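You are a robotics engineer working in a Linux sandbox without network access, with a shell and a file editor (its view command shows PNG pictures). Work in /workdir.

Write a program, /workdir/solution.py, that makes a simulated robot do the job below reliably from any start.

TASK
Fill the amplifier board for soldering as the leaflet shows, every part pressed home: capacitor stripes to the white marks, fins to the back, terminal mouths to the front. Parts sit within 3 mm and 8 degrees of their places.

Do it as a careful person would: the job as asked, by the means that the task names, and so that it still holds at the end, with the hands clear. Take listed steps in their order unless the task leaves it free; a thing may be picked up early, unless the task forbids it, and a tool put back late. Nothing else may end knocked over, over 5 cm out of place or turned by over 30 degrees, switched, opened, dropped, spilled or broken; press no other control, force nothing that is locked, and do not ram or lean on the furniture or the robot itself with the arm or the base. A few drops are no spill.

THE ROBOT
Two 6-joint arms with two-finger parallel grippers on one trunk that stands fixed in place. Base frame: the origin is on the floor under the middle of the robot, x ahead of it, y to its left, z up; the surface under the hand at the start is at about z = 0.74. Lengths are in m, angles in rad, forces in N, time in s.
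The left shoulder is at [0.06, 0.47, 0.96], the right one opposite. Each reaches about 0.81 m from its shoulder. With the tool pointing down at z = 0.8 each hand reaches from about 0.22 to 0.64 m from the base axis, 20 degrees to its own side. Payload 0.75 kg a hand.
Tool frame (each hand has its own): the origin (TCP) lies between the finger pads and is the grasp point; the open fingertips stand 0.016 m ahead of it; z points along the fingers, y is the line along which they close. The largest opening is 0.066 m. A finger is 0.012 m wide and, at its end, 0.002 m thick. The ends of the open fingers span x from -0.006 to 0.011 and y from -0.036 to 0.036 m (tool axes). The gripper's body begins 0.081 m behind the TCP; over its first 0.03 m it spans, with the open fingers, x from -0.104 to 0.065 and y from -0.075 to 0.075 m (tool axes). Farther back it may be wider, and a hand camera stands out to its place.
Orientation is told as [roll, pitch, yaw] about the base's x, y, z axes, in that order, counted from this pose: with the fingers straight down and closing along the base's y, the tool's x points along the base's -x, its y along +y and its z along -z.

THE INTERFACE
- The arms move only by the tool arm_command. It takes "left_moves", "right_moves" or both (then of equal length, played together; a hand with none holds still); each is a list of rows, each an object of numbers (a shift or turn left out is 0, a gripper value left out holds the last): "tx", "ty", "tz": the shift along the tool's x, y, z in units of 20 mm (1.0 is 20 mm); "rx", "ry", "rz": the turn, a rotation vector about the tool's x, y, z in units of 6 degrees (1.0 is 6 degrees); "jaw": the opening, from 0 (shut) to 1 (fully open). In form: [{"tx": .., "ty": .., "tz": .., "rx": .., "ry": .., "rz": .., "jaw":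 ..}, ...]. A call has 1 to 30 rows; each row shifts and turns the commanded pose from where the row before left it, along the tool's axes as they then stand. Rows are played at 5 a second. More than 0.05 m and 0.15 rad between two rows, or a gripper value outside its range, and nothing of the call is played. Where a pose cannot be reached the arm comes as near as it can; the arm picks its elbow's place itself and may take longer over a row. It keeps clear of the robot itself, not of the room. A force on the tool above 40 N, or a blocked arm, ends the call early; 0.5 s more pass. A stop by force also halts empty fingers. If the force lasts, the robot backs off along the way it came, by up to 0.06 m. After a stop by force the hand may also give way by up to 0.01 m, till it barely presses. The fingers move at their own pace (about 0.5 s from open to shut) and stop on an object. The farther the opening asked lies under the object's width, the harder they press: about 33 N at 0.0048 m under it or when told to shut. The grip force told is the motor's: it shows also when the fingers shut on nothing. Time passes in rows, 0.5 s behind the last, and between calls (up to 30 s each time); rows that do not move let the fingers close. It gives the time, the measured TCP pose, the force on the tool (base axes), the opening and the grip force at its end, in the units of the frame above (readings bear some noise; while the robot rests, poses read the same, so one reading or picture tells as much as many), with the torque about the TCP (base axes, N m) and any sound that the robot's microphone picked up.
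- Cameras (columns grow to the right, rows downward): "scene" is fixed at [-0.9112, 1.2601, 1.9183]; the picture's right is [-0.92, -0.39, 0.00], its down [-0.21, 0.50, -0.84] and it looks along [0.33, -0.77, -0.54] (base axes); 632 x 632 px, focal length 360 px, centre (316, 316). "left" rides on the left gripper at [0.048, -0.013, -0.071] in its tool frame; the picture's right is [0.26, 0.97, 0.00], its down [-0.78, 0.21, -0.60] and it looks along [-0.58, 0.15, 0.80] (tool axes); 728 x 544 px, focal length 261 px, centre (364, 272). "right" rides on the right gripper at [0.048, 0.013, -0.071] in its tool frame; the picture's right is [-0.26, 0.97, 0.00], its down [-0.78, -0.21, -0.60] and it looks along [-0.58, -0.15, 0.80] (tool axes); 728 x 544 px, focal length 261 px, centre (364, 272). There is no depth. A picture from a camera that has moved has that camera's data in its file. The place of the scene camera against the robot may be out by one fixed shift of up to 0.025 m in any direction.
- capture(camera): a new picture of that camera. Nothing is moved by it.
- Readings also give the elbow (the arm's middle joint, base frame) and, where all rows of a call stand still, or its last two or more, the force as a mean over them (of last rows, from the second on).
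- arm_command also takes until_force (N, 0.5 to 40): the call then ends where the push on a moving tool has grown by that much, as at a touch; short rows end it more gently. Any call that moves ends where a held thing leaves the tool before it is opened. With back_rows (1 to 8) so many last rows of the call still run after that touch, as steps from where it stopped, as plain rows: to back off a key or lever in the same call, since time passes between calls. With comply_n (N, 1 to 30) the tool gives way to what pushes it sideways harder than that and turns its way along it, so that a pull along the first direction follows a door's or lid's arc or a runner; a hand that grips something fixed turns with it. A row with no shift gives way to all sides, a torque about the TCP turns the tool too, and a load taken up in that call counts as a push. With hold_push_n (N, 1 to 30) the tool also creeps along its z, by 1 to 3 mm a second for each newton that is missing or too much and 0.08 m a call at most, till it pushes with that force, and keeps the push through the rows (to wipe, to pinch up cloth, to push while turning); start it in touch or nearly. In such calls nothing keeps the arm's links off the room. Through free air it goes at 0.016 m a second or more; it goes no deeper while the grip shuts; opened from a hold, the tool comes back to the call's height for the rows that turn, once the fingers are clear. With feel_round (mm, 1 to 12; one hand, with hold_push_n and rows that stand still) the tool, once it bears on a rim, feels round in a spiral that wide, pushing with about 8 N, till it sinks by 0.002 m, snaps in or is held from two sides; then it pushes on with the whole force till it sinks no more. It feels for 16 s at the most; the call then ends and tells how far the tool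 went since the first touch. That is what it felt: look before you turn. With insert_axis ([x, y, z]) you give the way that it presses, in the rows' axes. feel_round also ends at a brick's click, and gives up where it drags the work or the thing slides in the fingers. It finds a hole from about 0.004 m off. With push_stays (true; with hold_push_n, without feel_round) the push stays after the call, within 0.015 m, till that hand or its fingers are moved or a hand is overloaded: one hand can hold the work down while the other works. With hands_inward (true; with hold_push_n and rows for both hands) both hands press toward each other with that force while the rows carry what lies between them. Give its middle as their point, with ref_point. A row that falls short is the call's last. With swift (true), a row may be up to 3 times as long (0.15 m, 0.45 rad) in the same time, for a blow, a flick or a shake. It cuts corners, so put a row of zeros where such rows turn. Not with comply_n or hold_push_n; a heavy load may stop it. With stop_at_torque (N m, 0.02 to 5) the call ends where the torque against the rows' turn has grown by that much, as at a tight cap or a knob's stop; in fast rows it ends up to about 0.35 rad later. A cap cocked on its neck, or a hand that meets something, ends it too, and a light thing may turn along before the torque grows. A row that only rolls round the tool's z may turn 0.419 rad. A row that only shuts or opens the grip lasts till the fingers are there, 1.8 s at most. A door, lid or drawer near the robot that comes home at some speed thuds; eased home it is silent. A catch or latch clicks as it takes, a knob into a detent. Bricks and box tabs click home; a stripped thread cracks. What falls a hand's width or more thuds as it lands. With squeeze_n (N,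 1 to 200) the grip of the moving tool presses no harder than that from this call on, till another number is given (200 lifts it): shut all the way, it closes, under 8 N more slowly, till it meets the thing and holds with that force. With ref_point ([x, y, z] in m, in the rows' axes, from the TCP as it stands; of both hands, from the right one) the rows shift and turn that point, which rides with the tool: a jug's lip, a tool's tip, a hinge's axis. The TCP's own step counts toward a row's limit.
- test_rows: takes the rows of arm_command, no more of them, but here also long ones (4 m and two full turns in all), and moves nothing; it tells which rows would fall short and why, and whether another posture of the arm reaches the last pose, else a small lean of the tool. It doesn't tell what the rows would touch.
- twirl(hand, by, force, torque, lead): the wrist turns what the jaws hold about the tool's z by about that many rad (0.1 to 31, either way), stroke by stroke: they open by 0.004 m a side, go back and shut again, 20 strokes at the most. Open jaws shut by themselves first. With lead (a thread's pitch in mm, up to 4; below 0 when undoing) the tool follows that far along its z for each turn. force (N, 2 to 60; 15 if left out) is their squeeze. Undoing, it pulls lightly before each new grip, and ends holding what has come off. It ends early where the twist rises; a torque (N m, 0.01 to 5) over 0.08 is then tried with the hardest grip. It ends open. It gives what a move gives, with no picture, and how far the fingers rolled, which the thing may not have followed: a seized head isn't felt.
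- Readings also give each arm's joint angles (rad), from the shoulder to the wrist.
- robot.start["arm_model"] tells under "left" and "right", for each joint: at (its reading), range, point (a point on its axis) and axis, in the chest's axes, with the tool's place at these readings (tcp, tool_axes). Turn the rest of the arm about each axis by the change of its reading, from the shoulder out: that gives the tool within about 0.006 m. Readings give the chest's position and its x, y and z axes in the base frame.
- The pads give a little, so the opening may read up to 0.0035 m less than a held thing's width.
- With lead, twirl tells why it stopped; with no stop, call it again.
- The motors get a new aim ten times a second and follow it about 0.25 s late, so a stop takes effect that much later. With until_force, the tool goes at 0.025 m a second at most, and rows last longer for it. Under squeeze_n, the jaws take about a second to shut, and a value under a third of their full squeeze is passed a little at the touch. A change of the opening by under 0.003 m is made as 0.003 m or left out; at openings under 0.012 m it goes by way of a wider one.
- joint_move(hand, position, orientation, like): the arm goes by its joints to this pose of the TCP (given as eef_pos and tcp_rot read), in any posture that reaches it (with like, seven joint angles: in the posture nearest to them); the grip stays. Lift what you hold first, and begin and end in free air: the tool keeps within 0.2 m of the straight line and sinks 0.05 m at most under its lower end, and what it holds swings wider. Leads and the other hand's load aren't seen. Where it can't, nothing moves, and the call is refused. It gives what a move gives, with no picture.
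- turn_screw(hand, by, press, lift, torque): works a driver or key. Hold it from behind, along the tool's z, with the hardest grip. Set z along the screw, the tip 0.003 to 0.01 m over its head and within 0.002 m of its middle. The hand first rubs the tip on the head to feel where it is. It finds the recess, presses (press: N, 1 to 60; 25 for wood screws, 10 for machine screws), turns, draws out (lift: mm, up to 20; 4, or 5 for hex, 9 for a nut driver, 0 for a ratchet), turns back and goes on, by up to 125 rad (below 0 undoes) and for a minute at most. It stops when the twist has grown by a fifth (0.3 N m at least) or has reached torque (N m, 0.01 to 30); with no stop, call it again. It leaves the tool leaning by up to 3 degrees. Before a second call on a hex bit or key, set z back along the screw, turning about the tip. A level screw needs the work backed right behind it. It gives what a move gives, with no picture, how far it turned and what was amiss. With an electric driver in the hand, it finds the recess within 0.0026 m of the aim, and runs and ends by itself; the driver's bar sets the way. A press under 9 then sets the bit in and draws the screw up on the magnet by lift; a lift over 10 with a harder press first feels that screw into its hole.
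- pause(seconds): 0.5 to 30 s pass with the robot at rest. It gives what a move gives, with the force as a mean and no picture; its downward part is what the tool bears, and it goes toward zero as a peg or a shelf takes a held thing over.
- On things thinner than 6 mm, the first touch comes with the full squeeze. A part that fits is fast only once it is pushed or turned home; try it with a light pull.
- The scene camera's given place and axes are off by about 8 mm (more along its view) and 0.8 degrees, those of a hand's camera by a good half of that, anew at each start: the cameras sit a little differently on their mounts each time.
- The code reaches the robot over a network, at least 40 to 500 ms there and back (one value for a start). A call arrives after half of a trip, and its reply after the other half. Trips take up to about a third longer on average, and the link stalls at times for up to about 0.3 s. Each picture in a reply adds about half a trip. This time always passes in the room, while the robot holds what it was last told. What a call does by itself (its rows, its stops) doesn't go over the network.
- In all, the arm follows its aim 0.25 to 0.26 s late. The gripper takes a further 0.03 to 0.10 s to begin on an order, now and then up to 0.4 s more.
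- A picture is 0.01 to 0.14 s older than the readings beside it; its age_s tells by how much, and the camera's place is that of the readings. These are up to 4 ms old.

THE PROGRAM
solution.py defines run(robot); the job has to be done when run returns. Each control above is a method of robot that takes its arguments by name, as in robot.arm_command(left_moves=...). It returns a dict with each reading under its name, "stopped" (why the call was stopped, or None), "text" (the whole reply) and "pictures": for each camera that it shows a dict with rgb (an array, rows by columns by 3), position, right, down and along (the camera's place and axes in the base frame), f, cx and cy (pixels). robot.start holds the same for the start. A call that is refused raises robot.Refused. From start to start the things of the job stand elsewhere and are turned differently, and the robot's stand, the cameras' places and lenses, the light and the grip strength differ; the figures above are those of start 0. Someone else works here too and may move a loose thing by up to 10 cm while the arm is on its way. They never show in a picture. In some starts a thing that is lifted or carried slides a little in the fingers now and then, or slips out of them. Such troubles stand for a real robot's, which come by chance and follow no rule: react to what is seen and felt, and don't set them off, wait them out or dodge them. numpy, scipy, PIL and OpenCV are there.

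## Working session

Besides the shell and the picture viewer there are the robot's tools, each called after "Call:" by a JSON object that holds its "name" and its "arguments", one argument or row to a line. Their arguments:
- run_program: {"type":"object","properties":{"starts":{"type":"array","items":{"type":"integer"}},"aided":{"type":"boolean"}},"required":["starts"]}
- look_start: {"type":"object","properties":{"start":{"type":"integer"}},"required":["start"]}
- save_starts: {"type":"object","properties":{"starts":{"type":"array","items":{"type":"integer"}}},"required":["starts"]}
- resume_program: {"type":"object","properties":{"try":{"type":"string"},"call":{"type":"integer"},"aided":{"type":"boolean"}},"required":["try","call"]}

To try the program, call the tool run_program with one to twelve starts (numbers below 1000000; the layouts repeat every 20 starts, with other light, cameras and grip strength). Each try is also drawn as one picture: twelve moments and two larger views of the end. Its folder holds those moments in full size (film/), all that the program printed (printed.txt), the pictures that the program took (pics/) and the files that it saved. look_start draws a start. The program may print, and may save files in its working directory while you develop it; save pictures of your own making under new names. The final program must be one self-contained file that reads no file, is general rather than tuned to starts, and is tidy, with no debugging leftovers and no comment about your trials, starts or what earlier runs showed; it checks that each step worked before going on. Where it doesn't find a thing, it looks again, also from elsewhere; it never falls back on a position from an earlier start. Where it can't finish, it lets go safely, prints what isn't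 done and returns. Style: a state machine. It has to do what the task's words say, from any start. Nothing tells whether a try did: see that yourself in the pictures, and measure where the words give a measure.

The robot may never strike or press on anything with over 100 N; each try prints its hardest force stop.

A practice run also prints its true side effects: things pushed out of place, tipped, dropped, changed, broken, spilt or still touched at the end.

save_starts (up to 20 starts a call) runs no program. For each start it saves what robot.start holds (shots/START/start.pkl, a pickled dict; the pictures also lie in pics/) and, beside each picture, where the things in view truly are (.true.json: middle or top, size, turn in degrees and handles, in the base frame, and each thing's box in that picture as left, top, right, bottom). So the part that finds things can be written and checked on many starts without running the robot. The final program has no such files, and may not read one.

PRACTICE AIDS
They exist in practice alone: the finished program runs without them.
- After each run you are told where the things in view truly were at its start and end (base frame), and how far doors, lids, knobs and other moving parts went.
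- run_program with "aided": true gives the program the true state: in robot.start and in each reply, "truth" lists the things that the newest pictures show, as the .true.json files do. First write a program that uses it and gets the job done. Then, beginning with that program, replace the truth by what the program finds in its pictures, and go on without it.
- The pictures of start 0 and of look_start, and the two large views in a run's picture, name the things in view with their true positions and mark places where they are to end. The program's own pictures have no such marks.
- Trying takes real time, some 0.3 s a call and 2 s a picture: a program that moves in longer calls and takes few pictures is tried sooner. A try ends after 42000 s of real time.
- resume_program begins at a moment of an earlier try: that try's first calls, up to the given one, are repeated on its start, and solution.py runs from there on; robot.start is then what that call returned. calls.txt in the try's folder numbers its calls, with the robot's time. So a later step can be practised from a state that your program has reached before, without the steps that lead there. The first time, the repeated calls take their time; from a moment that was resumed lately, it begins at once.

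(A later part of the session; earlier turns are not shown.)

```bash
cd /workdir/dev; cat src/50_sight* src/60_grips*
```

```text
# ---------------------------------------------------------------- seeing

READING_NOISE, FINGER_NOISE = spread(0.2 * MM, 0.8e-3), spread(0.3 * MM, 0.2 * DEG)
SEEN = 0.36     # the share of its edges that a part shows at least
SURE = 10.0     # what has to speak for a part's way round
STANDING = spread(mm(0.6, 1.5, 0.3), np.array([0.7, 0.7, 2.5]) * DEG)     # how well the pose of a part in its slot is known
LEANING = spread(mm(0.6, 0.6, 1.2), 2 * DEG)                               # and that of one in its holes


def tints(rgb):
    """How clearly colours are the board's green, the tray's blue and the strips' pink, each from 0 to 1."""
    red, green, blue = np.moveaxis(rgb / (rgb.sum(-1, keepdims=True) + 30), -1, 0)
    excess = (green - np.maximum(red, blue) - 0.02, blue - np.maximum(red, green) - 0.02, np.minimum(red - green - 0.04, blue - green + 0.065))
    return np.clip(np.array(excess) / 0.04, 0, 1)


def find_by_colour(view, shape):
    """The rough pose of a flat shape whose front faces the robot, or None where too little of it shows."""
    cell, half = 4 * MM, 120
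    xs, ys = np.arange(0.15, 0.95, cell), np.arange(-0.75, 0.75, cell)
    plane = np.stack([*np.meshgrid(xs, ys, indexing="ij"), np.full((len(xs), len(ys)), shape.LEVEL)], -1)
    maps = (np.vstack([tints(view.colours(view.project(plane)[0])), np.ones((1, len(xs), len(ys)))]) * view.usable(plane)).astype(np.float32)
    model = np.zeros((4, 2 * half + 1, 2 * half + 1), np.float32)
    for tint, low, high, weight in shape.PATCHES:
        (x0, y0), (x1, y1) = np.rint(mm(low, high) / cell).astype(int) + half
        model[tint, x0:x1 + 1, y0:y1 + 1] = weight
    best, found = 0.08 * np.maximum(model, 0).sum(), None
    model[3] = -0.3 * np.maximum(model, 0).sum(0)       # what is in view and lacks its colour counts against a pose
    for yaw in range(-60, 61, 3):
        turn = cv2.getRotationMatrix2D((half, half), yaw, 1)
        score = sum(cv2.filter2D(seen, -1, cv2.warpAffine(wanted, turn, wanted.shape), borderType=cv2.BORDER_CONSTANT)
                    for seen, wanted in zip(maps, model) if wanted.any())
        if score.max() > best:
            best, found = score.max(), pose(plane[np.unravel_index(score.argmax(), score.shape)], rot(yaw * DEG * EZ))
    return found


class Fixture:
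    """The tray or the amplifier board: a rough pose, and a step from it that the calibration holds."""

    def __init__(self, shape, calibration, columns):
        self.shape, self.calibration, self.columns = shape, calibration, columns
        self.rough, self.lost = None, True

    @property
    def frame(self):
        return nudged(self.rough, self.calibration.state[self.columns])

    def doubt(self, shift, turn):
        """It may have slid by about this much."""
        self.calibration.doubt(self.columns.start, (shift, shift, 0, 0, 0, turn))

    def restart(self, rough):
        self.rough = rough
        self.calibration.state[self.columns.start + np.array([0, 1, 5])] = 0
        self.doubt(40 * MM, 6 * DEG)

    def seen_from(self, arm, joints):
        """Its pose in a camera's frame, and how the calibration's state moves it."""
        camera, slope = arm.camera_at(joints)
        slope = -slope
        slope[:, self.columns] = lever(camera[:3, 3] - self.frame[:3, 3])
        return inv(camera) @ self.frame, both(camera[:3, :3].T) @ slope


class Part:
    """A part, with its pose relative to its holder: the tray, an arm or the board. facing is what speaks for its way round."""

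    def __init__(self, kind, holder, where, facing=0.0):
        self.kind, self.facing, self.failed_grips, self.set_downs = kind, facing, [], 0
        self.give(holder, where)

    def give(self, holder, where):
        self.holder, self.relative = holder, inv(holder.frame) @ where

    @property
    def where(self):
        return self.holder.frame @ self.relative


class Scene:
    """What is known of the bench, and the looks that keep it up to date."""

    def __init__(self, robot):
        self.robot, self.calibration = robot, Calibration()
        self.arms = [Arm(robot, name, self.calibration) for name in ("left", "right")]
        self.tray, self.board = Fixture(Tray, self.calibration, Calibration.TRAY), Fixture(Board, self.calibration, Calibration.BOARD)
        self.parts = []

    def fixtures(self):
        return [(fixture.frame, fixture.shape.solids) for fixture in (self.tray, self.board) if fixture.rough is not None]

    def bodies(self, without=None):
        return [(part.where, part.kind.solids) for part in self.parts if part is not without]

    def obstacles(self, without=None):
        around = [] if self.tray.rough is None else [(self.tray.frame, Tray.surroundings)]
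        return self.bodies(without) + self.fixtures() + around

    def snapshot(self, arm, fingers=False):
        """Take a picture with this hand's camera and mask the fingers in it. The fingers can tell how the camera sits on the hand."""
        for _ in range(3):      # again while the arm is still coming to rest
            reply, before = self.robot.capture(camera=arm.name), arm.told
            picture = reply["pictures"][arm.name]
            arm.listen(reply)
            arm.refine(camera_pose(picture) @ inv(arm.told_mount))
            if np.linalg.norm(arm.told[:3, 3] - before[:3, 3]) < 1.5 * MM:
                break
        view = View(picture, np.eye(4))
        self.calibration.doubt(arm.first, 2e-4 + 2e-3 * np.abs(arm.joints - arm.last_look))
        arm.last_look = arm.joints
        if fingers:
            self.sight(view, arm.seen_from_camera, FINGER_NOISE, Hand.outline(arm.gap), 40, 0.7, 12)
        mask = np.zeros(view.free.shape, np.uint8)
        for finger in Hand.fingers(arm.gap):
            pixels = view.project(apply(inv(arm.mount), finger))[0]
            cv2.fillConvexPoly(mask, cv2.convexHull(np.clip(pixels, -3000, 3000).astype(np.int32)), 1)
        view.free = cv2.dilate(mask, np.ones((7, 7), np.uint8)) == 0
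        return view

    def sight(self, view, predict, noise, edges, fewest=100, needed=0.45, tries=1):
        """Fit a thing's edges and learn from that. Returns whether they fit, or None where too few are in view."""
        def outline(view, step):
            rows = carried(step @ predicted, edges)
            return rows[view.usable(rows[:, 0:3])]

        view.camera = np.eye(4)
        predicted, slope = predict()
        covariance = 2 * self.calibration.expected(slope, 2 * noise)
        fit = fit_pose([view], outline, np.eye(4), covariance)
        for step in np.random.default_rng(0).multivariate_normal(np.zeros(6), covariance / 2, tries - 1):
            if fit.agreement < needed + 0.1:
                fit = max(fit, fit_pose([view], outline, np.eye(4), covariance, start=nudged(np.eye(4), step)), key=lambda each: each.evidence)
        view.fits.append(fit)
        if fit.count < fewest:
            return None
        if fit.agreement > needed:
            known = np.linalg.inv(covariance)
            self.calibration.learn(Sighting(predict, noise, fit.frame @ predicted, np.linalg.inv(fit.covariance) - known, known @ difference(fit.frame, np.eye(4))))
        return fit.agreement > needed

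    def sight_fixture(self, arm, view, fixture):
        frame, eye = fixture.frame, (arm.tool @ arm.mount)[:3, 3]
        edges = fixture.shape.outline(apply(inv(frame), eye))
        edges = edges[np.linalg.norm(apply(frame, edges[:, 0:3]) - eye, axis=1) < 0.45]
        points = apply(frame, edges[:, 0:3])
        edges = edges[unhidden(eye, points, self.fixtures(), -0.2 * MM) & unhidden(eye, points, self.bodies(), 0.7 * MM)]
        fits = self.sight(view, partial(fixture.seen_from, arm, arm.joints), READING_NOISE, edges)
        view.camera = arm.tool @ arm.mount
        return fits

    def look(self, arm, fingers=False):
        """Take a picture and learn from the fixtures in it. Returns the view."""
        view = self.snapshot(arm, fingers)
        at_strips = abs(apply(inv(self.tray.frame), arm.tool[:3, 3])[1]) > 0.16
        near, far = (self.tray, self.board) if at_strips else (self.board, self.tray)
        self.sight_fixture(arm, view, far)
        fits = self.sight_fixture(arm, view, near)
        if fits is False:
            near.doubt(6 * MM, 2 * DEG)
            fits = self.sight_fixture(arm, view, near)
        near.lost = fits is False
        return view

    def survey(self, arm):
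        """Find both fixtures by their colours from high up. Returns whether their edges confirm it."""
        view, calibration = self.snapshot(arm, fingers=True), self.calibration
        for fixture in (self.tray, self.board):
            view.camera = arm.tool @ arm.mount
            rough = find_by_colour(view, fixture.shape)
            if rough is None:
                return False
            if fixture.rough is None or fixture.lost and calibration.first_sightings is None:
                fixture.restart(rough)
            seen, turn = inv(view.camera) @ rough, both(view.camera[:3, :3].T)
            doubt = turn @ spread(10 * MM, np.array([4, 4, 2.5]) * DEG) @ turn.T
            doubt[:3, :3] += np.outer(seen[:3, 3], seen[:3, 3]) * 0.08 ** 2
            doubt = lever(-seen[:3, 3]) @ doubt @ lever(-seen[:3, 3]).T
            calibration.learn(Sighting(partial(fixture.seen_from, arm, arm.joints), READING_NOISE, seen, np.linalg.inv(doubt)))
            fixture.lost = not self.sight_fixture(arm, view, fixture)
        return not (self.tray.lost or self.board.lost)

    def outline_of(self, kind, others):
        def outline(view, frame):
            eye = view.camera[:3, 3]
            edges = carried(frame, kind.outline(apply(inv(frame), eye)))
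            edges = edges[view.usable(edges[:, 0:3])]
            return edges[unhidden(eye, edges[:, 0:3], others, -0.5 * MM)]

        return outline

    def around(self, frame, without=None):
        return [body for body in self.bodies(without) if np.linalg.norm(body[0][:3, 3] - frame[:3, 3]) < 0.09] + self.fixtures()

    def fit_part(self, views, kind, prior, covariance, without=None, alike=False):
        """Fit a part's pose; the covariance is in the part's own axes. Views that show it alike count as one."""
        turn, noise = both(prior[:3, :3]), 0.6 * np.sqrt(len(views) if alike else 1)
        return fit_pose(views, self.outline_of(kind, self.around(prior, without)), prior, turn @ covariance @ turn.T, noise)

    def fit_either_way(self, views, kind, prior, covariance, without=None, facing=0.0):
        """Fit a part as it is thought to stand and turned half round. Returns the likelier fit and what speaks for its way round."""
        fit = self.fit_part(views, kind, prior, covariance, without)
        if not kind.polar:
            return fit, SURE
        turned = self.fit_part(views, kind, prior @ HALF_TURN, covariance, without)
        if kind is TERMINAL:
            facing += sum(self.mouths(view, fit.frame, without) - self.mouths(view, turned.frame, without) for view in views)
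        else:
            facing += fit.evidence - turned.evidence
        return fit if facing >= 0 else turned, min(abs(facing), 3 * SURE)

    def mouths(self, view, frame, without):
        """What speaks for a terminal block's mouths lying on this front: they are much darker than the wall over them."""
        grid = mm(*((-6.4, y + across, up) for y in (-5, 5) for across in (-1.5, 0, 1.5) for up in (-1.5, 0, 1.5)))
        points, eye = apply(frame, np.array([grid + 6 * MM * EZ, grid + 14 * MM * EZ])), view.camera[:3, 3]
        in_view = view.usable(points).all() and unhidden(eye, points[0], self.around(frame, without), 0.5 * MM).all()
        if not in_view or unit(points[0, 0] - eye) @ frame[:3, 0] < 0.33:
            return 0.0
        mouth, wall = np.median(view.colours(view.project(points)[0])[..., 2], axis=1)
        return float(np.clip(60 * (0.67 - mouth / max(wall, 1)), -15, 15))

    @staticmethod
    def bare(views, kind, frame):
        """Whether the views show a strip's pink where this part would be."""
        points = apply(frame, kind.core)
        samples = [(view.colours(view.project(points)[0]), view.rgb[::8, ::8, 0]) for view in views if view.usable(points).all()]
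        shares = [np.mean(tints(rgb)[PINK] * (rgb[:, 0] > 0.55 * np.percentile(red, 95))) for rgb, red in samples]
        return bool(shares) and np.mean(shares) > 0.5

    @staticmethod
    def nearest_views(views, frame):
        """The three views that show a place best."""
        views = (view for view in views if view.usable(apply(frame, corners_of((-8, -15, 0), (8, 15, 25)))).mean() > 0.7)
        return sorted(views, key=lambda view: np.linalg.norm(view.camera[:3, 3] - frame[:3, 3] - mm(-70, 0, 90)))[:3]

    def scan(self, views, seat, kinds):
        """The likeliest part within 8 mm of a seat, along its slot, as kind, fit and facing; None where there is none."""
        frame = self.tray.frame @ pose(seat)
        views = self.nearest_views(views, frame)
        steps = np.outer(np.arange(-8, 8.1, 0.5) * MM, np.r_[frame[:3, 1], 0, 0, 0])
        guesses = []
        for kind in kinds:
            for start in (frame, frame @ HALF_TURN)[:1 + (kind is TRANSISTOR)]:
                outlines = [(view, self.outline_of(kind, [])(view, start)) for view in views[:2]]
                score = sum(Profiles(view, edges, frame[:3, 3], 24).score(steps, 1.0) for view, edges in outlines if len(edges) > 3)
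                start = nudged(start, steps[np.argmax(score)])
                if views and not self.bare(views, kind, start):
                    guesses.append((np.max(score), kind, start))
        guesses.sort(key=lambda guess: -guess[0])
        found = [(kind, *self.fit_either_way(views, kind, start, STANDING)) for _, kind, start in guesses[:3]]
        found = [(kind, fit, facing) for kind, fit, facing in found if fit.evidence > 0 and not self.bare(views, kind, fit.frame)]
        return max(found, key=lambda each: each[1].evidence, default=None)

    def find_parts(self, views, side):
        """What the views seem to show on this side of the tray."""
        found = [self.scan(views, mm(x, y, Tray.CRADLE_SEAT), [FUSE]) for x, y in Tray.CRADLES if y * side > 0]
        found += [self.scan(views, mm(x, side * y, Tray.TOP), PINNED) for x in Tray.ROWS for y in np.arange(Tray.SLOT[0] + 11, Tray.SLOT[1], 14)]
        return list(filter(None, found))

    def lacking(self, kind):
        return sum(place[0] is kind for step in LEAFLET for place in step) - sum(part.kind is kind for part in self.parts)

    def take_stock(self, found):
        """Add the parts that aren't known yet; one that the leaflet doesn't ask for has to show more clearly."""
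        for kind, fit, facing in sorted(found, key=lambda each: -each[1].evidence):
            clear = fit.agreement > (SEEN if self.lacking(kind) > 0 else SEEN + 0.2)
            if clear and clearance(apply(fit.frame, kind.skin), self.bodies()) > 0:
                self.parts.append(Part(kind, self.tray, fit.frame, facing))

    def spot(self, views, part, doubt=STANDING):
        """Look for a part where it is thought to stand, and note how it does. Returns whether it is there."""
        for doubt, needed in ((doubt, SEEN), (6 * STANDING, SEEN), (spread(2.5 * MM, 6 * DEG), SEEN + 0.12)):
            fit, facing = self.fit_either_way(views, part.kind, part.where, doubt, part, part.facing)
            if fit.agreement > needed and not self.bare(views, part.kind, fit.frame):
                part.give(part.holder, fit.frame)
                part.facing = facing
                return True
        return False


# ---------------------------------------------------------------- choosing grips

PLAY_ROUND_PART = 8 * MM    # how much wider than the part the fingers open
PRESS_SPARE = 0.075         # what the shoulder's aim needs beyond its place to press a part home


def hand_axes(heading, lean):
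    """The tool's axes with the fingers leaning toward a heading; in degrees."""
    return rot(heading * DEG * EZ) @ rot(-lean * DEG * EY) @ DOWN


def clearance(points, bodies, enough=0.02):
    """How near the points come to the bodies."""
    least = enough
    for frame, solids in bodies:
        local = apply(inv(frame), points)
        if len(solids) <= 3 and np.abs(local).max(1).min() > 0.045 + enough:
            continue
        for solid in solids:
            near = local[local[:, 2] < solid.height + least]
            if len(near):
                least = min(least, solid.distance(near).min())
    return least


class Grip:
    """A way to hold a part, or to stand on it with the fingertips: the tool's pose in the part's frame, and the opening before and after."""

    def __init__(self, tool, width, cost=0.0, firmness=0, opening=None):
        self.tool, self.width, self.cost, self.firmness = tool, width, cost, firmness
        self.opening = max(width + PLAY_ROUND_PART, 14 * MM) if opening is None else opening
        self.lean = np.degrees(np.arcsin(-tool[2, 0]))

    def is_like(self, other):
        step = difference(self.tool, other.tool)
        return self.width == other.width and np.linalg.norm(step[:3]) < 3.5 * MM and np.linalg.norm(step[3:]) < 11 * DEG


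def pad_places(kind, heading, lean):
    """Where the pads may lie on a part, in mm from the middle of a hold."""
    if kind is FUSE:        # so that the leaning fingers stand midway between the clips
        return [rot(heading * DEG * EZ) @ (0.13 * lean + 0.2, 0, 4.7 + 0.06 * abs(lean))]
    over_corners = heading % 90 != 0 and not kind.round
    return [height * EZ for height in np.arange(9, kind.height / MM - (11 if over_corners else 3), 4)]


@lru_cache(maxsize=None)
def upright_grips(kind):
    """All grips from above, the best first: those that lean little and hold low."""
    grips = [Grip(pose((np.r_[middle, 0] + pad) * MM, hand_axes(heading + turn, lean)) @ pose(-Hand.PAD), width * MM,
                  cost + abs(lean) + 0.8 * max(pad[2] - 9, 0) + 3 * (lean < 0), firmness)
             for heading, middle, width, cost, firmness in kind.holds for turn in (0, 180) for lean in range(-30, 61, 3)
             for pad in pad_places(kind, heading + turn, lean)]
    return sorted(grips, key=lambda grip: grip.cost)


def straddle(kind, heading):
    """How far the fingers can open with both tips still well on a part's top."""
    for gap in mm(14, 9, 4.5):
        tips = kind.top - 3 * MM * EZ + np.outer((-1, 1), (gap / 2 + 1 * MM) * rot(heading * DEG * EZ) @ EY)
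        if (np.min([solid.distance(tips) for solid in kind.solids], axis=0) < -2.6 * MM).all():
            return gap
    return 0.0


@lru_cache(maxsize=None)
def pushes(kind):
    """All ways to set the fingertips on a part, the best first: far apart along its row of pins, so that it stays level."""
    grips = [Grip(pose(kind.top, hand_axes(heading, lean)) @ pose(-Hand.TIP), gap, lean + 15 * abs(np.sin(heading * DEG)) + 2 * (14 - gap / MM), opening=gap)
             for heading in range(0, 360, 15) for gap in [straddle(kind, heading)] for lean in range(0, 61, 3)]
    return sorted(grips, key=lambda grip: grip.cost)


class Place:
    """A place on the board: its seats, which are one or both ways round, the part that stands in it, and whether that is home."""

    def __init__(self, kind, x, y):
        seat = pose(mm(x, y, 0) + FUSE_SEAT * (kind is FUSE))
        self.kind, self.seats = kind, [seat] if kind.polar else [seat, seat @ HALF_TURN]
        self.part, self.home, self.failures, self.pushes = None, False, 0, 0
        self.offset = np.zeros(3)       # from where the seat seems to be to where failed tries say it is

    def seat_for(self, relative):
        """The seat that a part with this pose on the board is turned toward."""
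        return max(self.seats, key=lambda seat: seat[:3, 0] @ relative[:3, 0])

    def height_of(self, relative):
        """How high a part with this pose on the board stands over its seat; infinite where its feet are beside it."""
        miss = apply(inv(self.seat_for(relative)) @ relative, self.kind.feet) - self.kind.feet
        return miss[:, 2].max() if np.abs(miss[:, :2]).max() < 3 * MM else np.inf


class Errand:
    """One carry: an arm takes a part with a grip and sets it on a seat of the tray or the board."""

    def __init__(self, part, arm, grip, fixture, seat):
        self.part, self.arm, self.grip, self.fixture, self.seat = part, arm, grip, fixture, seat
        self.landings = 0

    @property
    def goal(self):
        return self.fixture.frame @ self.seat


class Planner:
    """Finds the arm and the grip with which a part can be taken where it is and set down where it is wanted."""
    NEEDED, WANTED = 1.7 * MM, 4 * MM      # room round the hand
    DETOUR = 25                            # the cost of setting a part down on the way

    def __init__(self, scene, part):
        self.scene, self.part = scene, part
        self.obstacles = scene.obstacles(part)

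    def hover(self, grip):
        """How far over a grip the hand moves freely, with the fingers well over the part."""
        return max(40 * MM, self.part.kind.height - apply(grip.tool, Hand.PAD)[2] + 20 * MM)

    def room(self, arm, grip, frame, opening=None, spare=None):
        """The room round the hand when it has this grip on the part in this pose; none where the arm can't get there."""
        tool = frame @ grip.tool
        if arm.posture(tool, spare) is None or arm.posture(raised(tool, self.hover(grip))) is None:
            return -np.inf
        return clearance(apply(tool, Hand.points(arm.mount, opening or grip.opening, grip.width)), self.obstacles, self.WANTED)

    def cost(self, arm, grip, frame, spare=0.03):
        room = self.room(arm, grip, frame, spare=spare)
        if room < self.NEEDED:
            return np.inf
        joints = arm.posture(frame @ grip.tool)
        return 5 * (self.WANTED - room) / MM + 70 * max(0.85 - joints[2], 0) + 0.5 * abs(joints[5])

    def widest_opening(self, arm, grip):
        wider = (min(grip.opening + more, Hand.OPENING) for more in mm(8, 4))
        return next((opening for opening in wider if self.room(arm, grip, self.part.where, opening) >= self.WANTED), grip.opening)

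    def options(self, grips, frames, spare=0.03):
        """The ways to hold the part in one of these poses, the cheapest first, as (cost, arm, grip, number of the pose)."""
        found, cheapest = [], np.inf
        for grip in grips:
            if grip.cost > cheapest + 55:
                break
            for arm in self.scene.arms:
                for number, frame in enumerate(frames):
                    found.append((grip.cost + self.cost(arm, grip, frame, spare), arm, grip, number))
                    cheapest = min(cheapest, found[-1][0])
        return sorted((option for option in found if option[0] < np.inf), key=lambda option: option[0])

    def cheapest(self, options, frame, bound=np.inf):
        """The cheapest of the options that suit another pose as well, with its cost in all. Grips that failed cost more."""
        found = None
        for option in options:
            cost, arm, grip, _ = option
            if cost >= bound:
                break
            cost += self.cost(arm, grip, frame)
            if cost < bound:
                cost += 8 * sum(map(grip.is_like, self.part.failed_grips))
            if cost < bound:
                found, bound = option, cost
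        return found, bound

    def free_seats(self):
        """The seats on the tray that have room for the part."""
        kind, tray, others = self.part.kind, self.scene.tray.frame, self.scene.bodies(self.part)
        spots = [mm(x, side * y, Tray.TOP) for x in Tray.ROWS for side in (-1, 1) for y in range(Tray.SLOT[0] + 20, Tray.SLOT[1] - 19, 25)]
        spots = [mm(x, y, Tray.CRADLE_SEAT) for x, y in Tray.CRADLES] if kind is FUSE else spots
        seats = [pose(spot) @ turn for spot in spots for turn in (np.eye(4), HALF_TURN)]
        seats += [pose(mm(Tray.LEDGE, y, 0)) for y in (0, -40, 40) if kind is TRANSISTOR]
        return [seat for seat in seats if clearance(apply(tray @ seat, kind.skin), others) > 12 * MM]

    def puts(self, place):
        """The options at a place. Where the hand leans back, its camera sees only the part's top and not how the part hangs."""
        kind = self.part.kind
        grips = [Grip(grip.tool, grip.width, grip.cost + 2.5 * max(9 - grip.lean, 0) * (kind is not FUSE), grip.firmness) for grip in upright_grips(kind)
                 if grip.lean > -4 or kind is not FUSE]
        return self.options(sorted(grips, key=lambda grip: grip.cost), [self.scene.board.frame @ seat for seat in place.seats], PRESS_SPARE)

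    def route(self, place, puts):
        """The first errand on the way to a place on the board: straight there, or to a seat on the tray for a better grip."""
        part, tray = self.part, self.scene.tray
        put, bound = self.cheapest(puts, part.where)
        errand = put and Errand(part, put[1], put[2], self.scene.board, place.seats[put[3]])
        bound -= self.DETOUR * (1 + 2 * part.set_downs)
        takes = self.options(upright_grips(part.kind), [part.where]) if puts and bound > puts[0][0] else []
        for stop in self.free_seats() if takes else ():
            put, second = self.cheapest(puts, tray.frame @ stop, bound - takes[0][0] / 2)
            take, first = self.cheapest(takes, tray.frame @ stop, 2 * (bound - second)) if put else (None, None)
            if take:
                errand, bound = Errand(part, take[1], take[2], tray, stop), first / 2 + second
        return errand

    def way_back(self, arm, grip):
        """The errand that sets the held part on the tray again; None where no seat suits its grip."""
        tray = self.scene.tray

        def merit(seat):
            frame = tray.frame @ seat
            return self.room(arm, grip, frame) + 3 * MM * (self.cost(arm, grip, frame) < np.inf) - 0.02 * np.linalg.norm((frame - self.part.where)[:3, 3])

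        seats = [seat for seat in self.free_seats() if self.room(arm, grip, tray.frame @ seat) > -2.5 * MM]
        return Errand(self.part, arm, grip, tray, max(seats, key=merit)) if seats else None


def next_errand(scene, places, parts):
    """Pair parts of one kind with places so that the grips are good, and plan for the first place. None where there is no way."""
    planners = [Planner(scene, part) for part in parts]
    puts = [planners[0].puts(place) for place in places]
    costs = np.empty((len(places), len(parts)))
    for (i, j), _ in np.ndenumerate(costs):
        distance = np.linalg.norm((scene.board.frame @ places[i].seats[0] - parts[j].where)[:3, 3])
        costs[i, j] = min(planners[j].cheapest(puts[i], parts[j].where)[1], 150) + 200 * distance ** 2 - 1000 * (distance < 10 * MM)
    costs[0] -= 1000        # the first place gets a part even where there are too few
    partner = linear_sum_assignment(costs)[1][0]
    routes = (planners[j].route(places[0], puts[0]) for j in sorted(range(len(parts)), key=lambda j: j != partner))
    return next(filter(None, routes), None)
```

```bash
cd /workdir/dev; cat src/70_hands*
```

```text
# ---------------------------------------------------------------- moving among the things

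class Trouble(Exception):
    """A step didn't work."""


class Worker:
    """The moves of one arm among the things on the bench."""
    ROOM = 15 * MM          # kept to all things on the way
    GRIP_MOMENT = 0.04      # N m that a part bears without swinging between the fingers

    def __init__(self, scene, arm):
        self.scene, self.arm, self.gap_at_grasp, self.strained = scene, arm, 0.0, False
        self.hold, self.views = None, []        # how the part was thought to be held, with its doubt, and the views of it since

    @property
    def held(self):
        return next((part for part in self.scene.parts if part.holder is self.arm), None)

    def travel(self, goal, opening=None):
        """Go to a pose in free air, over whatever stands between."""
        arm, part = self.arm, self.held
        end = arm.posture(goal)
        if end is None:
            raise Trouble("a pose is out of reach")
        points = Hand.points(arm.mount, max(arm.gap, opening or 0))
        if part:
            points = np.vstack([points, apply(part.relative, part.kind.skin)])
        obstacles = self.scene.obstacles(part)
        for lift in (0, 0.05, 0.1, 0.16, 0.24):
            rise = lift * np.eye(6)[1]
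            path = arm.sweep(arm.joints - rise, end - rise)
            if all(clearance(apply(arm.tool_at(joints), points), obstacles, self.ROOM) >= self.ROOM for joints in path[:-1]):
                break
        if lift:
            path = arm.sweep(arm.joints, arm.joints - rise) + path + arm.sweep(end - rise, end)
        if not arm.follow(path, opening, still=2):
            raise Trouble("the arm was stopped on its way")

    def visit(self, frame, place, heading=0, lean=0, opening=Hand.OPENING):
        """Bring the hand to a place in a frame, leaning further if its reach asks for that. Returns whether it got there."""
        goals = (frame @ pose(place, hand_axes(heading, lean + more)) for more in (0, 10, -10, 20, 30))
        goal = next((goal for goal in goals if self.arm.posture(goal) is not None), None)
        if goal is not None:
            self.travel(goal, None if self.held else opening)
        return goal is not None

    def look_round(self, point):
        """Pictures of a point from all sides that the arm can get to, each from as near as there is room."""
        arm, views = self.arm, []
        ahead = np.degrees(np.arctan2(*(point - arm.shoulder)[1::-1]))
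        for heading, lean in ((0, 0), (-80, 25), (-40, 38), (0, 42), (40, 38), (80, 25), (150, -35)):
            goals = (pose(point, rot(ahead * DEG * EZ) @ rot(-more * DEG * EY) @ hand_axes(heading, lean)) @ pose(-distance * EZ)
                     for distance in mm(60, 80, 105, 135) for more in (0, 12, 25))
            goal = next((goal for goal in goals if arm.posture(goal) is not None and
                         clearance(apply(goal, Hand.points(arm.mount, Hand.OPENING)), self.scene.obstacles()) > self.ROOM), None)
            if goal is not None:
                self.travel(goal, Hand.OPENING)
                views.append(self.look())
        return views

    def stand_by(self):
        """Get out of the other arm's way, well above the bench."""
        place = np.array([0.38, 0.42 * self.arm.side, BENCH + 0.26])
        if np.linalg.norm(self.arm.tool[:3, 3] - place) > 0.05:
            self.visit(np.eye(4), place)

    def find_fixtures(self):
        side = self.arm.side
        lookouts = ((0.47, 0.15, -20), (0.40, 0.05, -10), (0.45, 0.3, -35), (0.5, 0.0, 0), (0.35, 0.2, 10))
        if not any(self.visit(np.eye(4), (x, side * y, BENCH + 0.26), side * heading, 25) and self.scene.survey(self.arm) for x, y, heading in lookouts):
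            raise Trouble("the tray and the board aren't found")

    def get_clear(self):
        """Rise until the fingers are over all things."""
        height = min(Board.LEVEL + 75 * MM - self.arm.tool[2, 3], 60 * MM)
        if height > 0:
            self.rise(height)

    def go(self, goal, stride=20 * MM, learn=True):
        """Go straight to a pose."""
        path = self.arm.line(goal, stride)
        if path is None or not self.arm.follow(path, learn=learn):
            raise Trouble("the arm was stopped")

    def rise(self, height, stride=8 * MM):
        """Go straight up; at the end of the arm's reach, by the shoulder alone."""
        arm = self.arm
        path = arm.line(raised(arm.tool, height), stride) or arm.sweep(arm.joints, arm.joints - 1.7 * height * np.eye(6)[1])
        if not arm.follow(path, learn=False):
            raise Trouble("the arm was stopped as it rose")

    def miss(self, goal, point):
        """How far a point of the tool is from where it is in the goal's pose."""
        return apply(self.arm.tool, point) - apply(goal, point)

    def trim(self, goal, point, across, along, tries=6):
        """Move until a point of the tool is within so much of its goal sideways, and no more than so much over it. Returns what is left."""
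        for _ in range(tries):
            miss = self.miss(goal, point)
            if np.hypot(*miss[:2]) < across and miss[2] < along:
                break
            level = raised(goal, miss[2]) if miss[2] < along else goal
            if np.linalg.norm(self.miss(level, point)) > 6 * MM:
                self.go(level)
            elif not self.arm.follow([self.arm.creep(level, point)]):
                raise Trouble("the arm was stopped")
        return self.miss(goal, point)

    def look(self):
        view = self.scene.look(self.arm)
        if self.scene.tray.lost or self.scene.board.lost:
            raise Trouble("the tray or the board isn't where it was")
        return view

    def spot(self, part, doubt=STANDING):
        return self.scene.spot([self.look()], part, doubt)

    def doubt_hold(self, slide, pivot):
        """Measure anew how the part is held; it may have slid and swung by about so much."""
        self.hold, self.views = self.swung(0, slide, pivot), []

    def swung(self, angle, slide, pivot):
        """The held part's pose in the hand after a swing about the closing line, and a doubt of it."""
        relative = pose(Hand.PAD, rot(angle * EY)) @ pose(-Hand.PAD) @ self.held.relative
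        slope = both(relative[:3, :3].T) @ lever(relative[:3, 3] - Hand.PAD)
        return relative, slope @ spread((slide, 0.4 * MM, slide), (1.5 * DEG, pivot, 1.5 * DEG)) @ slope.T

    def fit_held(self, views, hold):
        """Fit the held part to views with different backgrounds. Returns how well the last view agrees with its pose, and that pose."""
        part, (relative, doubt) = self.held, hold
        for view in views:
            view.camera = self.arm.tool @ self.arm.mount
        frame = self.scene.fit_part(views, part.kind, self.arm.tool @ relative, doubt, part, alike=True).frame
        return self.scene.fit_part(views[-1:], part.kind, frame, spread(0.1 * MM, 0.3 * DEG), part).agreement, frame

    def check_held(self):
        """Look how the part lies between the fingers. Returns whether it is seen."""
        arm, part = self.arm, self.held
        if arm.gap < 2 * MM:
            raise Trouble(f"the {part.kind.name} has left the fingers")
        if arm.gap < self.gap_at_grasp - 1.0 * MM and not part.kind.round:
            self.lay_flat(part)
            self.doubt_hold(2 * MM, 5 * DEG)
        view = self.look()
        agreement, frame = self.fit_held(self.views[-3:] + [view], self.hold)
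        if agreement < 0.55 or self.strained:        # it may have slid
            holds = [self.swung(angle * DEG, 3 * MM, 5 * DEG) for angle in (0, -9, 9, -18, 18)]
            better, slid, hold = max((self.fit_held([view], hold) + (hold,) for hold in holds), key=lambda each: each[0])
            if better > agreement + 0.09:
                agreement, frame, self.hold, self.views = better, slid, hold, []
        self.strained = False
        if agreement > SEEN:
            self.views.append(view)
            part.give(arm, frame)
        return agreement > SEEN

    def lay_flat(self, part):
        """The fingers have closed further, so the part has turned between them until its sides lie on the pads."""
        heading, middle, *_ = min(part.kind.holds[:2], key=lambda hold: abs(hold[2] * MM - self.arm.gap - 1 * MM))
        closing, middle = part.relative[1, :3], pose(mm(*middle, 0))
        turn = (np.arctan2(-closing[0], closing[1]) - heading * DEG + np.pi / 2) % np.pi - np.pi / 2
        part.relative = part.relative @ middle @ pose(axes=rot(turn * EZ)) @ inv(middle)
        self.gap_at_grasp = self.arm.gap

    def land(self, tool, point, height, leeway):
        """Lower a point of the tool to a height over its place in a pose, aiming off by how it missed before.

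        leeway holds the misses that are allowed, as two vectors in its columns.
        """
        aim = tool
        for attempt in range(12):
            self.trim(raised(aim, height + 8 * MM), point, 0.8 * MM, 2.5 * MM, 4)
            self.go(raised(aim, height), 4 * MM, learn=False)
            miss = self.miss(tool, point) * (1, 1, 0)
            if np.linalg.norm(np.linalg.pinv(leeway) @ miss) < 1 + 0.07 * attempt:
                return
            aim = pose(-0.45 * np.clip(miss, -1.5 * MM, 1.5 * MM)) @ aim
            self.go(raised(aim, height + 11 * MM), learn=False)
        raise Trouble("the hand can't be brought down where it is wanted")

    def land_held(self, goal, leeway):
        """Lower the held part until its feet touch, within a leeway along the x and y of its goal."""
        part = self.held
        self.land(goal @ inv(part.relative), apply(part.relative, part.kind.feet.mean(0)), part.kind.depth - 2 * MM, goal[:3, :2] * leeway)

    def sink(self, goal):
        """Lower the landed part onto a seat that takes no force. Returns the height that it was left at."""
        tool = goal @ inv(self.held.relative)
        self.go(raised(tool, -2 * MM), 3 * MM, learn=False)
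        if self.miss(tool, Hand.PAD)[2] > 0:
            self.go(raised(tool, -3 * MM), 3 * MM, learn=False)
        return self.miss(tool, Hand.PAD)[2]

    def slide(self, way):
        """Slide the landed part a little way, bearing on it lightly, until it meets something."""
        arm, start = self.arm, apply(self.arm.tool, Hand.PAD)
        for force in (1, 2, 3, 4):
            arm.press(np.zeros(3), force * way - 1.0 * EZ, apply(arm.tool, Hand.PAD), 2)
            if (apply(arm.tool, Hand.PAD) - start) @ way > 1.5 * MM:
                break

    def pressing(self, tool, point, forces, drag, feet=None):
        """Press a point of the tool down ever harder. After each step, yields the force and the point's height over its place in a pose.

        The point is kept over that place, which moves by drag once it bears on the part. A held part can swing about
        the fingers' closing line, so the hand is braced where it overhangs the part's feet.
        """
        arm, ahead, start = self.arm, unit(np.cross(tool[:3, 1], EZ)), apply(tool, point)
        overhang, tall = (0, 1) if feet is None else (np.clip(0, min((feet - start) @ ahead), max((feet - start) @ ahead)), (start - feet[0])[2])
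        rest, bias, forces, waits = start, 0.0, list(forces), 3
        while forces:
            miss = apply(arm.tool, point) - rest
            bias = np.clip(bias - 700 * np.sign(miss @ ahead) * max(abs(miss @ ahead) - 0.5 * MM, 0), -3, 3)
            brace = np.sign(overhang) * max(forces[0] * abs(overhang) - self.GRIP_MOMENT, 0) / tall
            shift = -np.r_[1.2 * miss[:2], np.clip(miss[2], 0, 2 * MM)]
            if not arm.press(shift, (brace + bias) * ahead - forces[0] * EZ, rest + miss, 2):
                return
            rest = start + drag
            miss = apply(arm.tool, point) - rest
            yield forces[0], miss[2]
            if np.hypot(*miss[:2]) > 3 * MM + np.linalg.norm(drag) or arm.force[2] > 34:
                return
            if abs(miss @ ahead) > 1.5 * MM and waits:
                waits -= 1
            else:
                forces.pop(0)

    def press(self, goal, forces, drag, done):
        """Press the landed part until done() holds, or it stands on its pins, or the fingers slide on it. Returns whether it gave way."""
        part, heights, blocked = self.held, [], True
        for force, height in self.pressing(goal @ inv(part.relative), Hand.PAD, forces, drag, apply(goal, part.kind.feet)):
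            heights.append(height)
            blocked = height > part.kind.depth / 2 and heights[0] - height < 0.09 * MM * max(force - forces[0], 5)
            if done() or blocked and force > forces[0] or height < -2.5 * MM:
                break
        self.ease()
        return not blocked

    def push(self, tool, forces, aside, done):
        """Push a part whose top leans aside with the fingertips, which are to end at this pose, until done() holds. Returns the last force."""
        force, start = 0, pose(0.6 * aside) @ tool
        self.land(start, Hand.TIP, 0.5 * MM, np.eye(3, 2) * 1.1 * MM)
        for force, height in self.pressing(start, Hand.TIP, forces, -0.6 * aside):
            if done() or height < -4 * MM:
                break
        self.ease()
        return force

    def ease(self):
        """Stop pressing; the board may have crept meanwhile."""
        self.arm.press(np.zeros(3), -1e-6 * EZ, apply(self.arm.tool, Hand.PAD), 2)
        self.scene.board.doubt(1 * MM, 0.3 * DEG)
        self.strained = True

    def open(self):
        self.arm.play([], max(self.arm.gap + PLAY_ROUND_PART + 1 * MM, 14 * MM), still=1)
```

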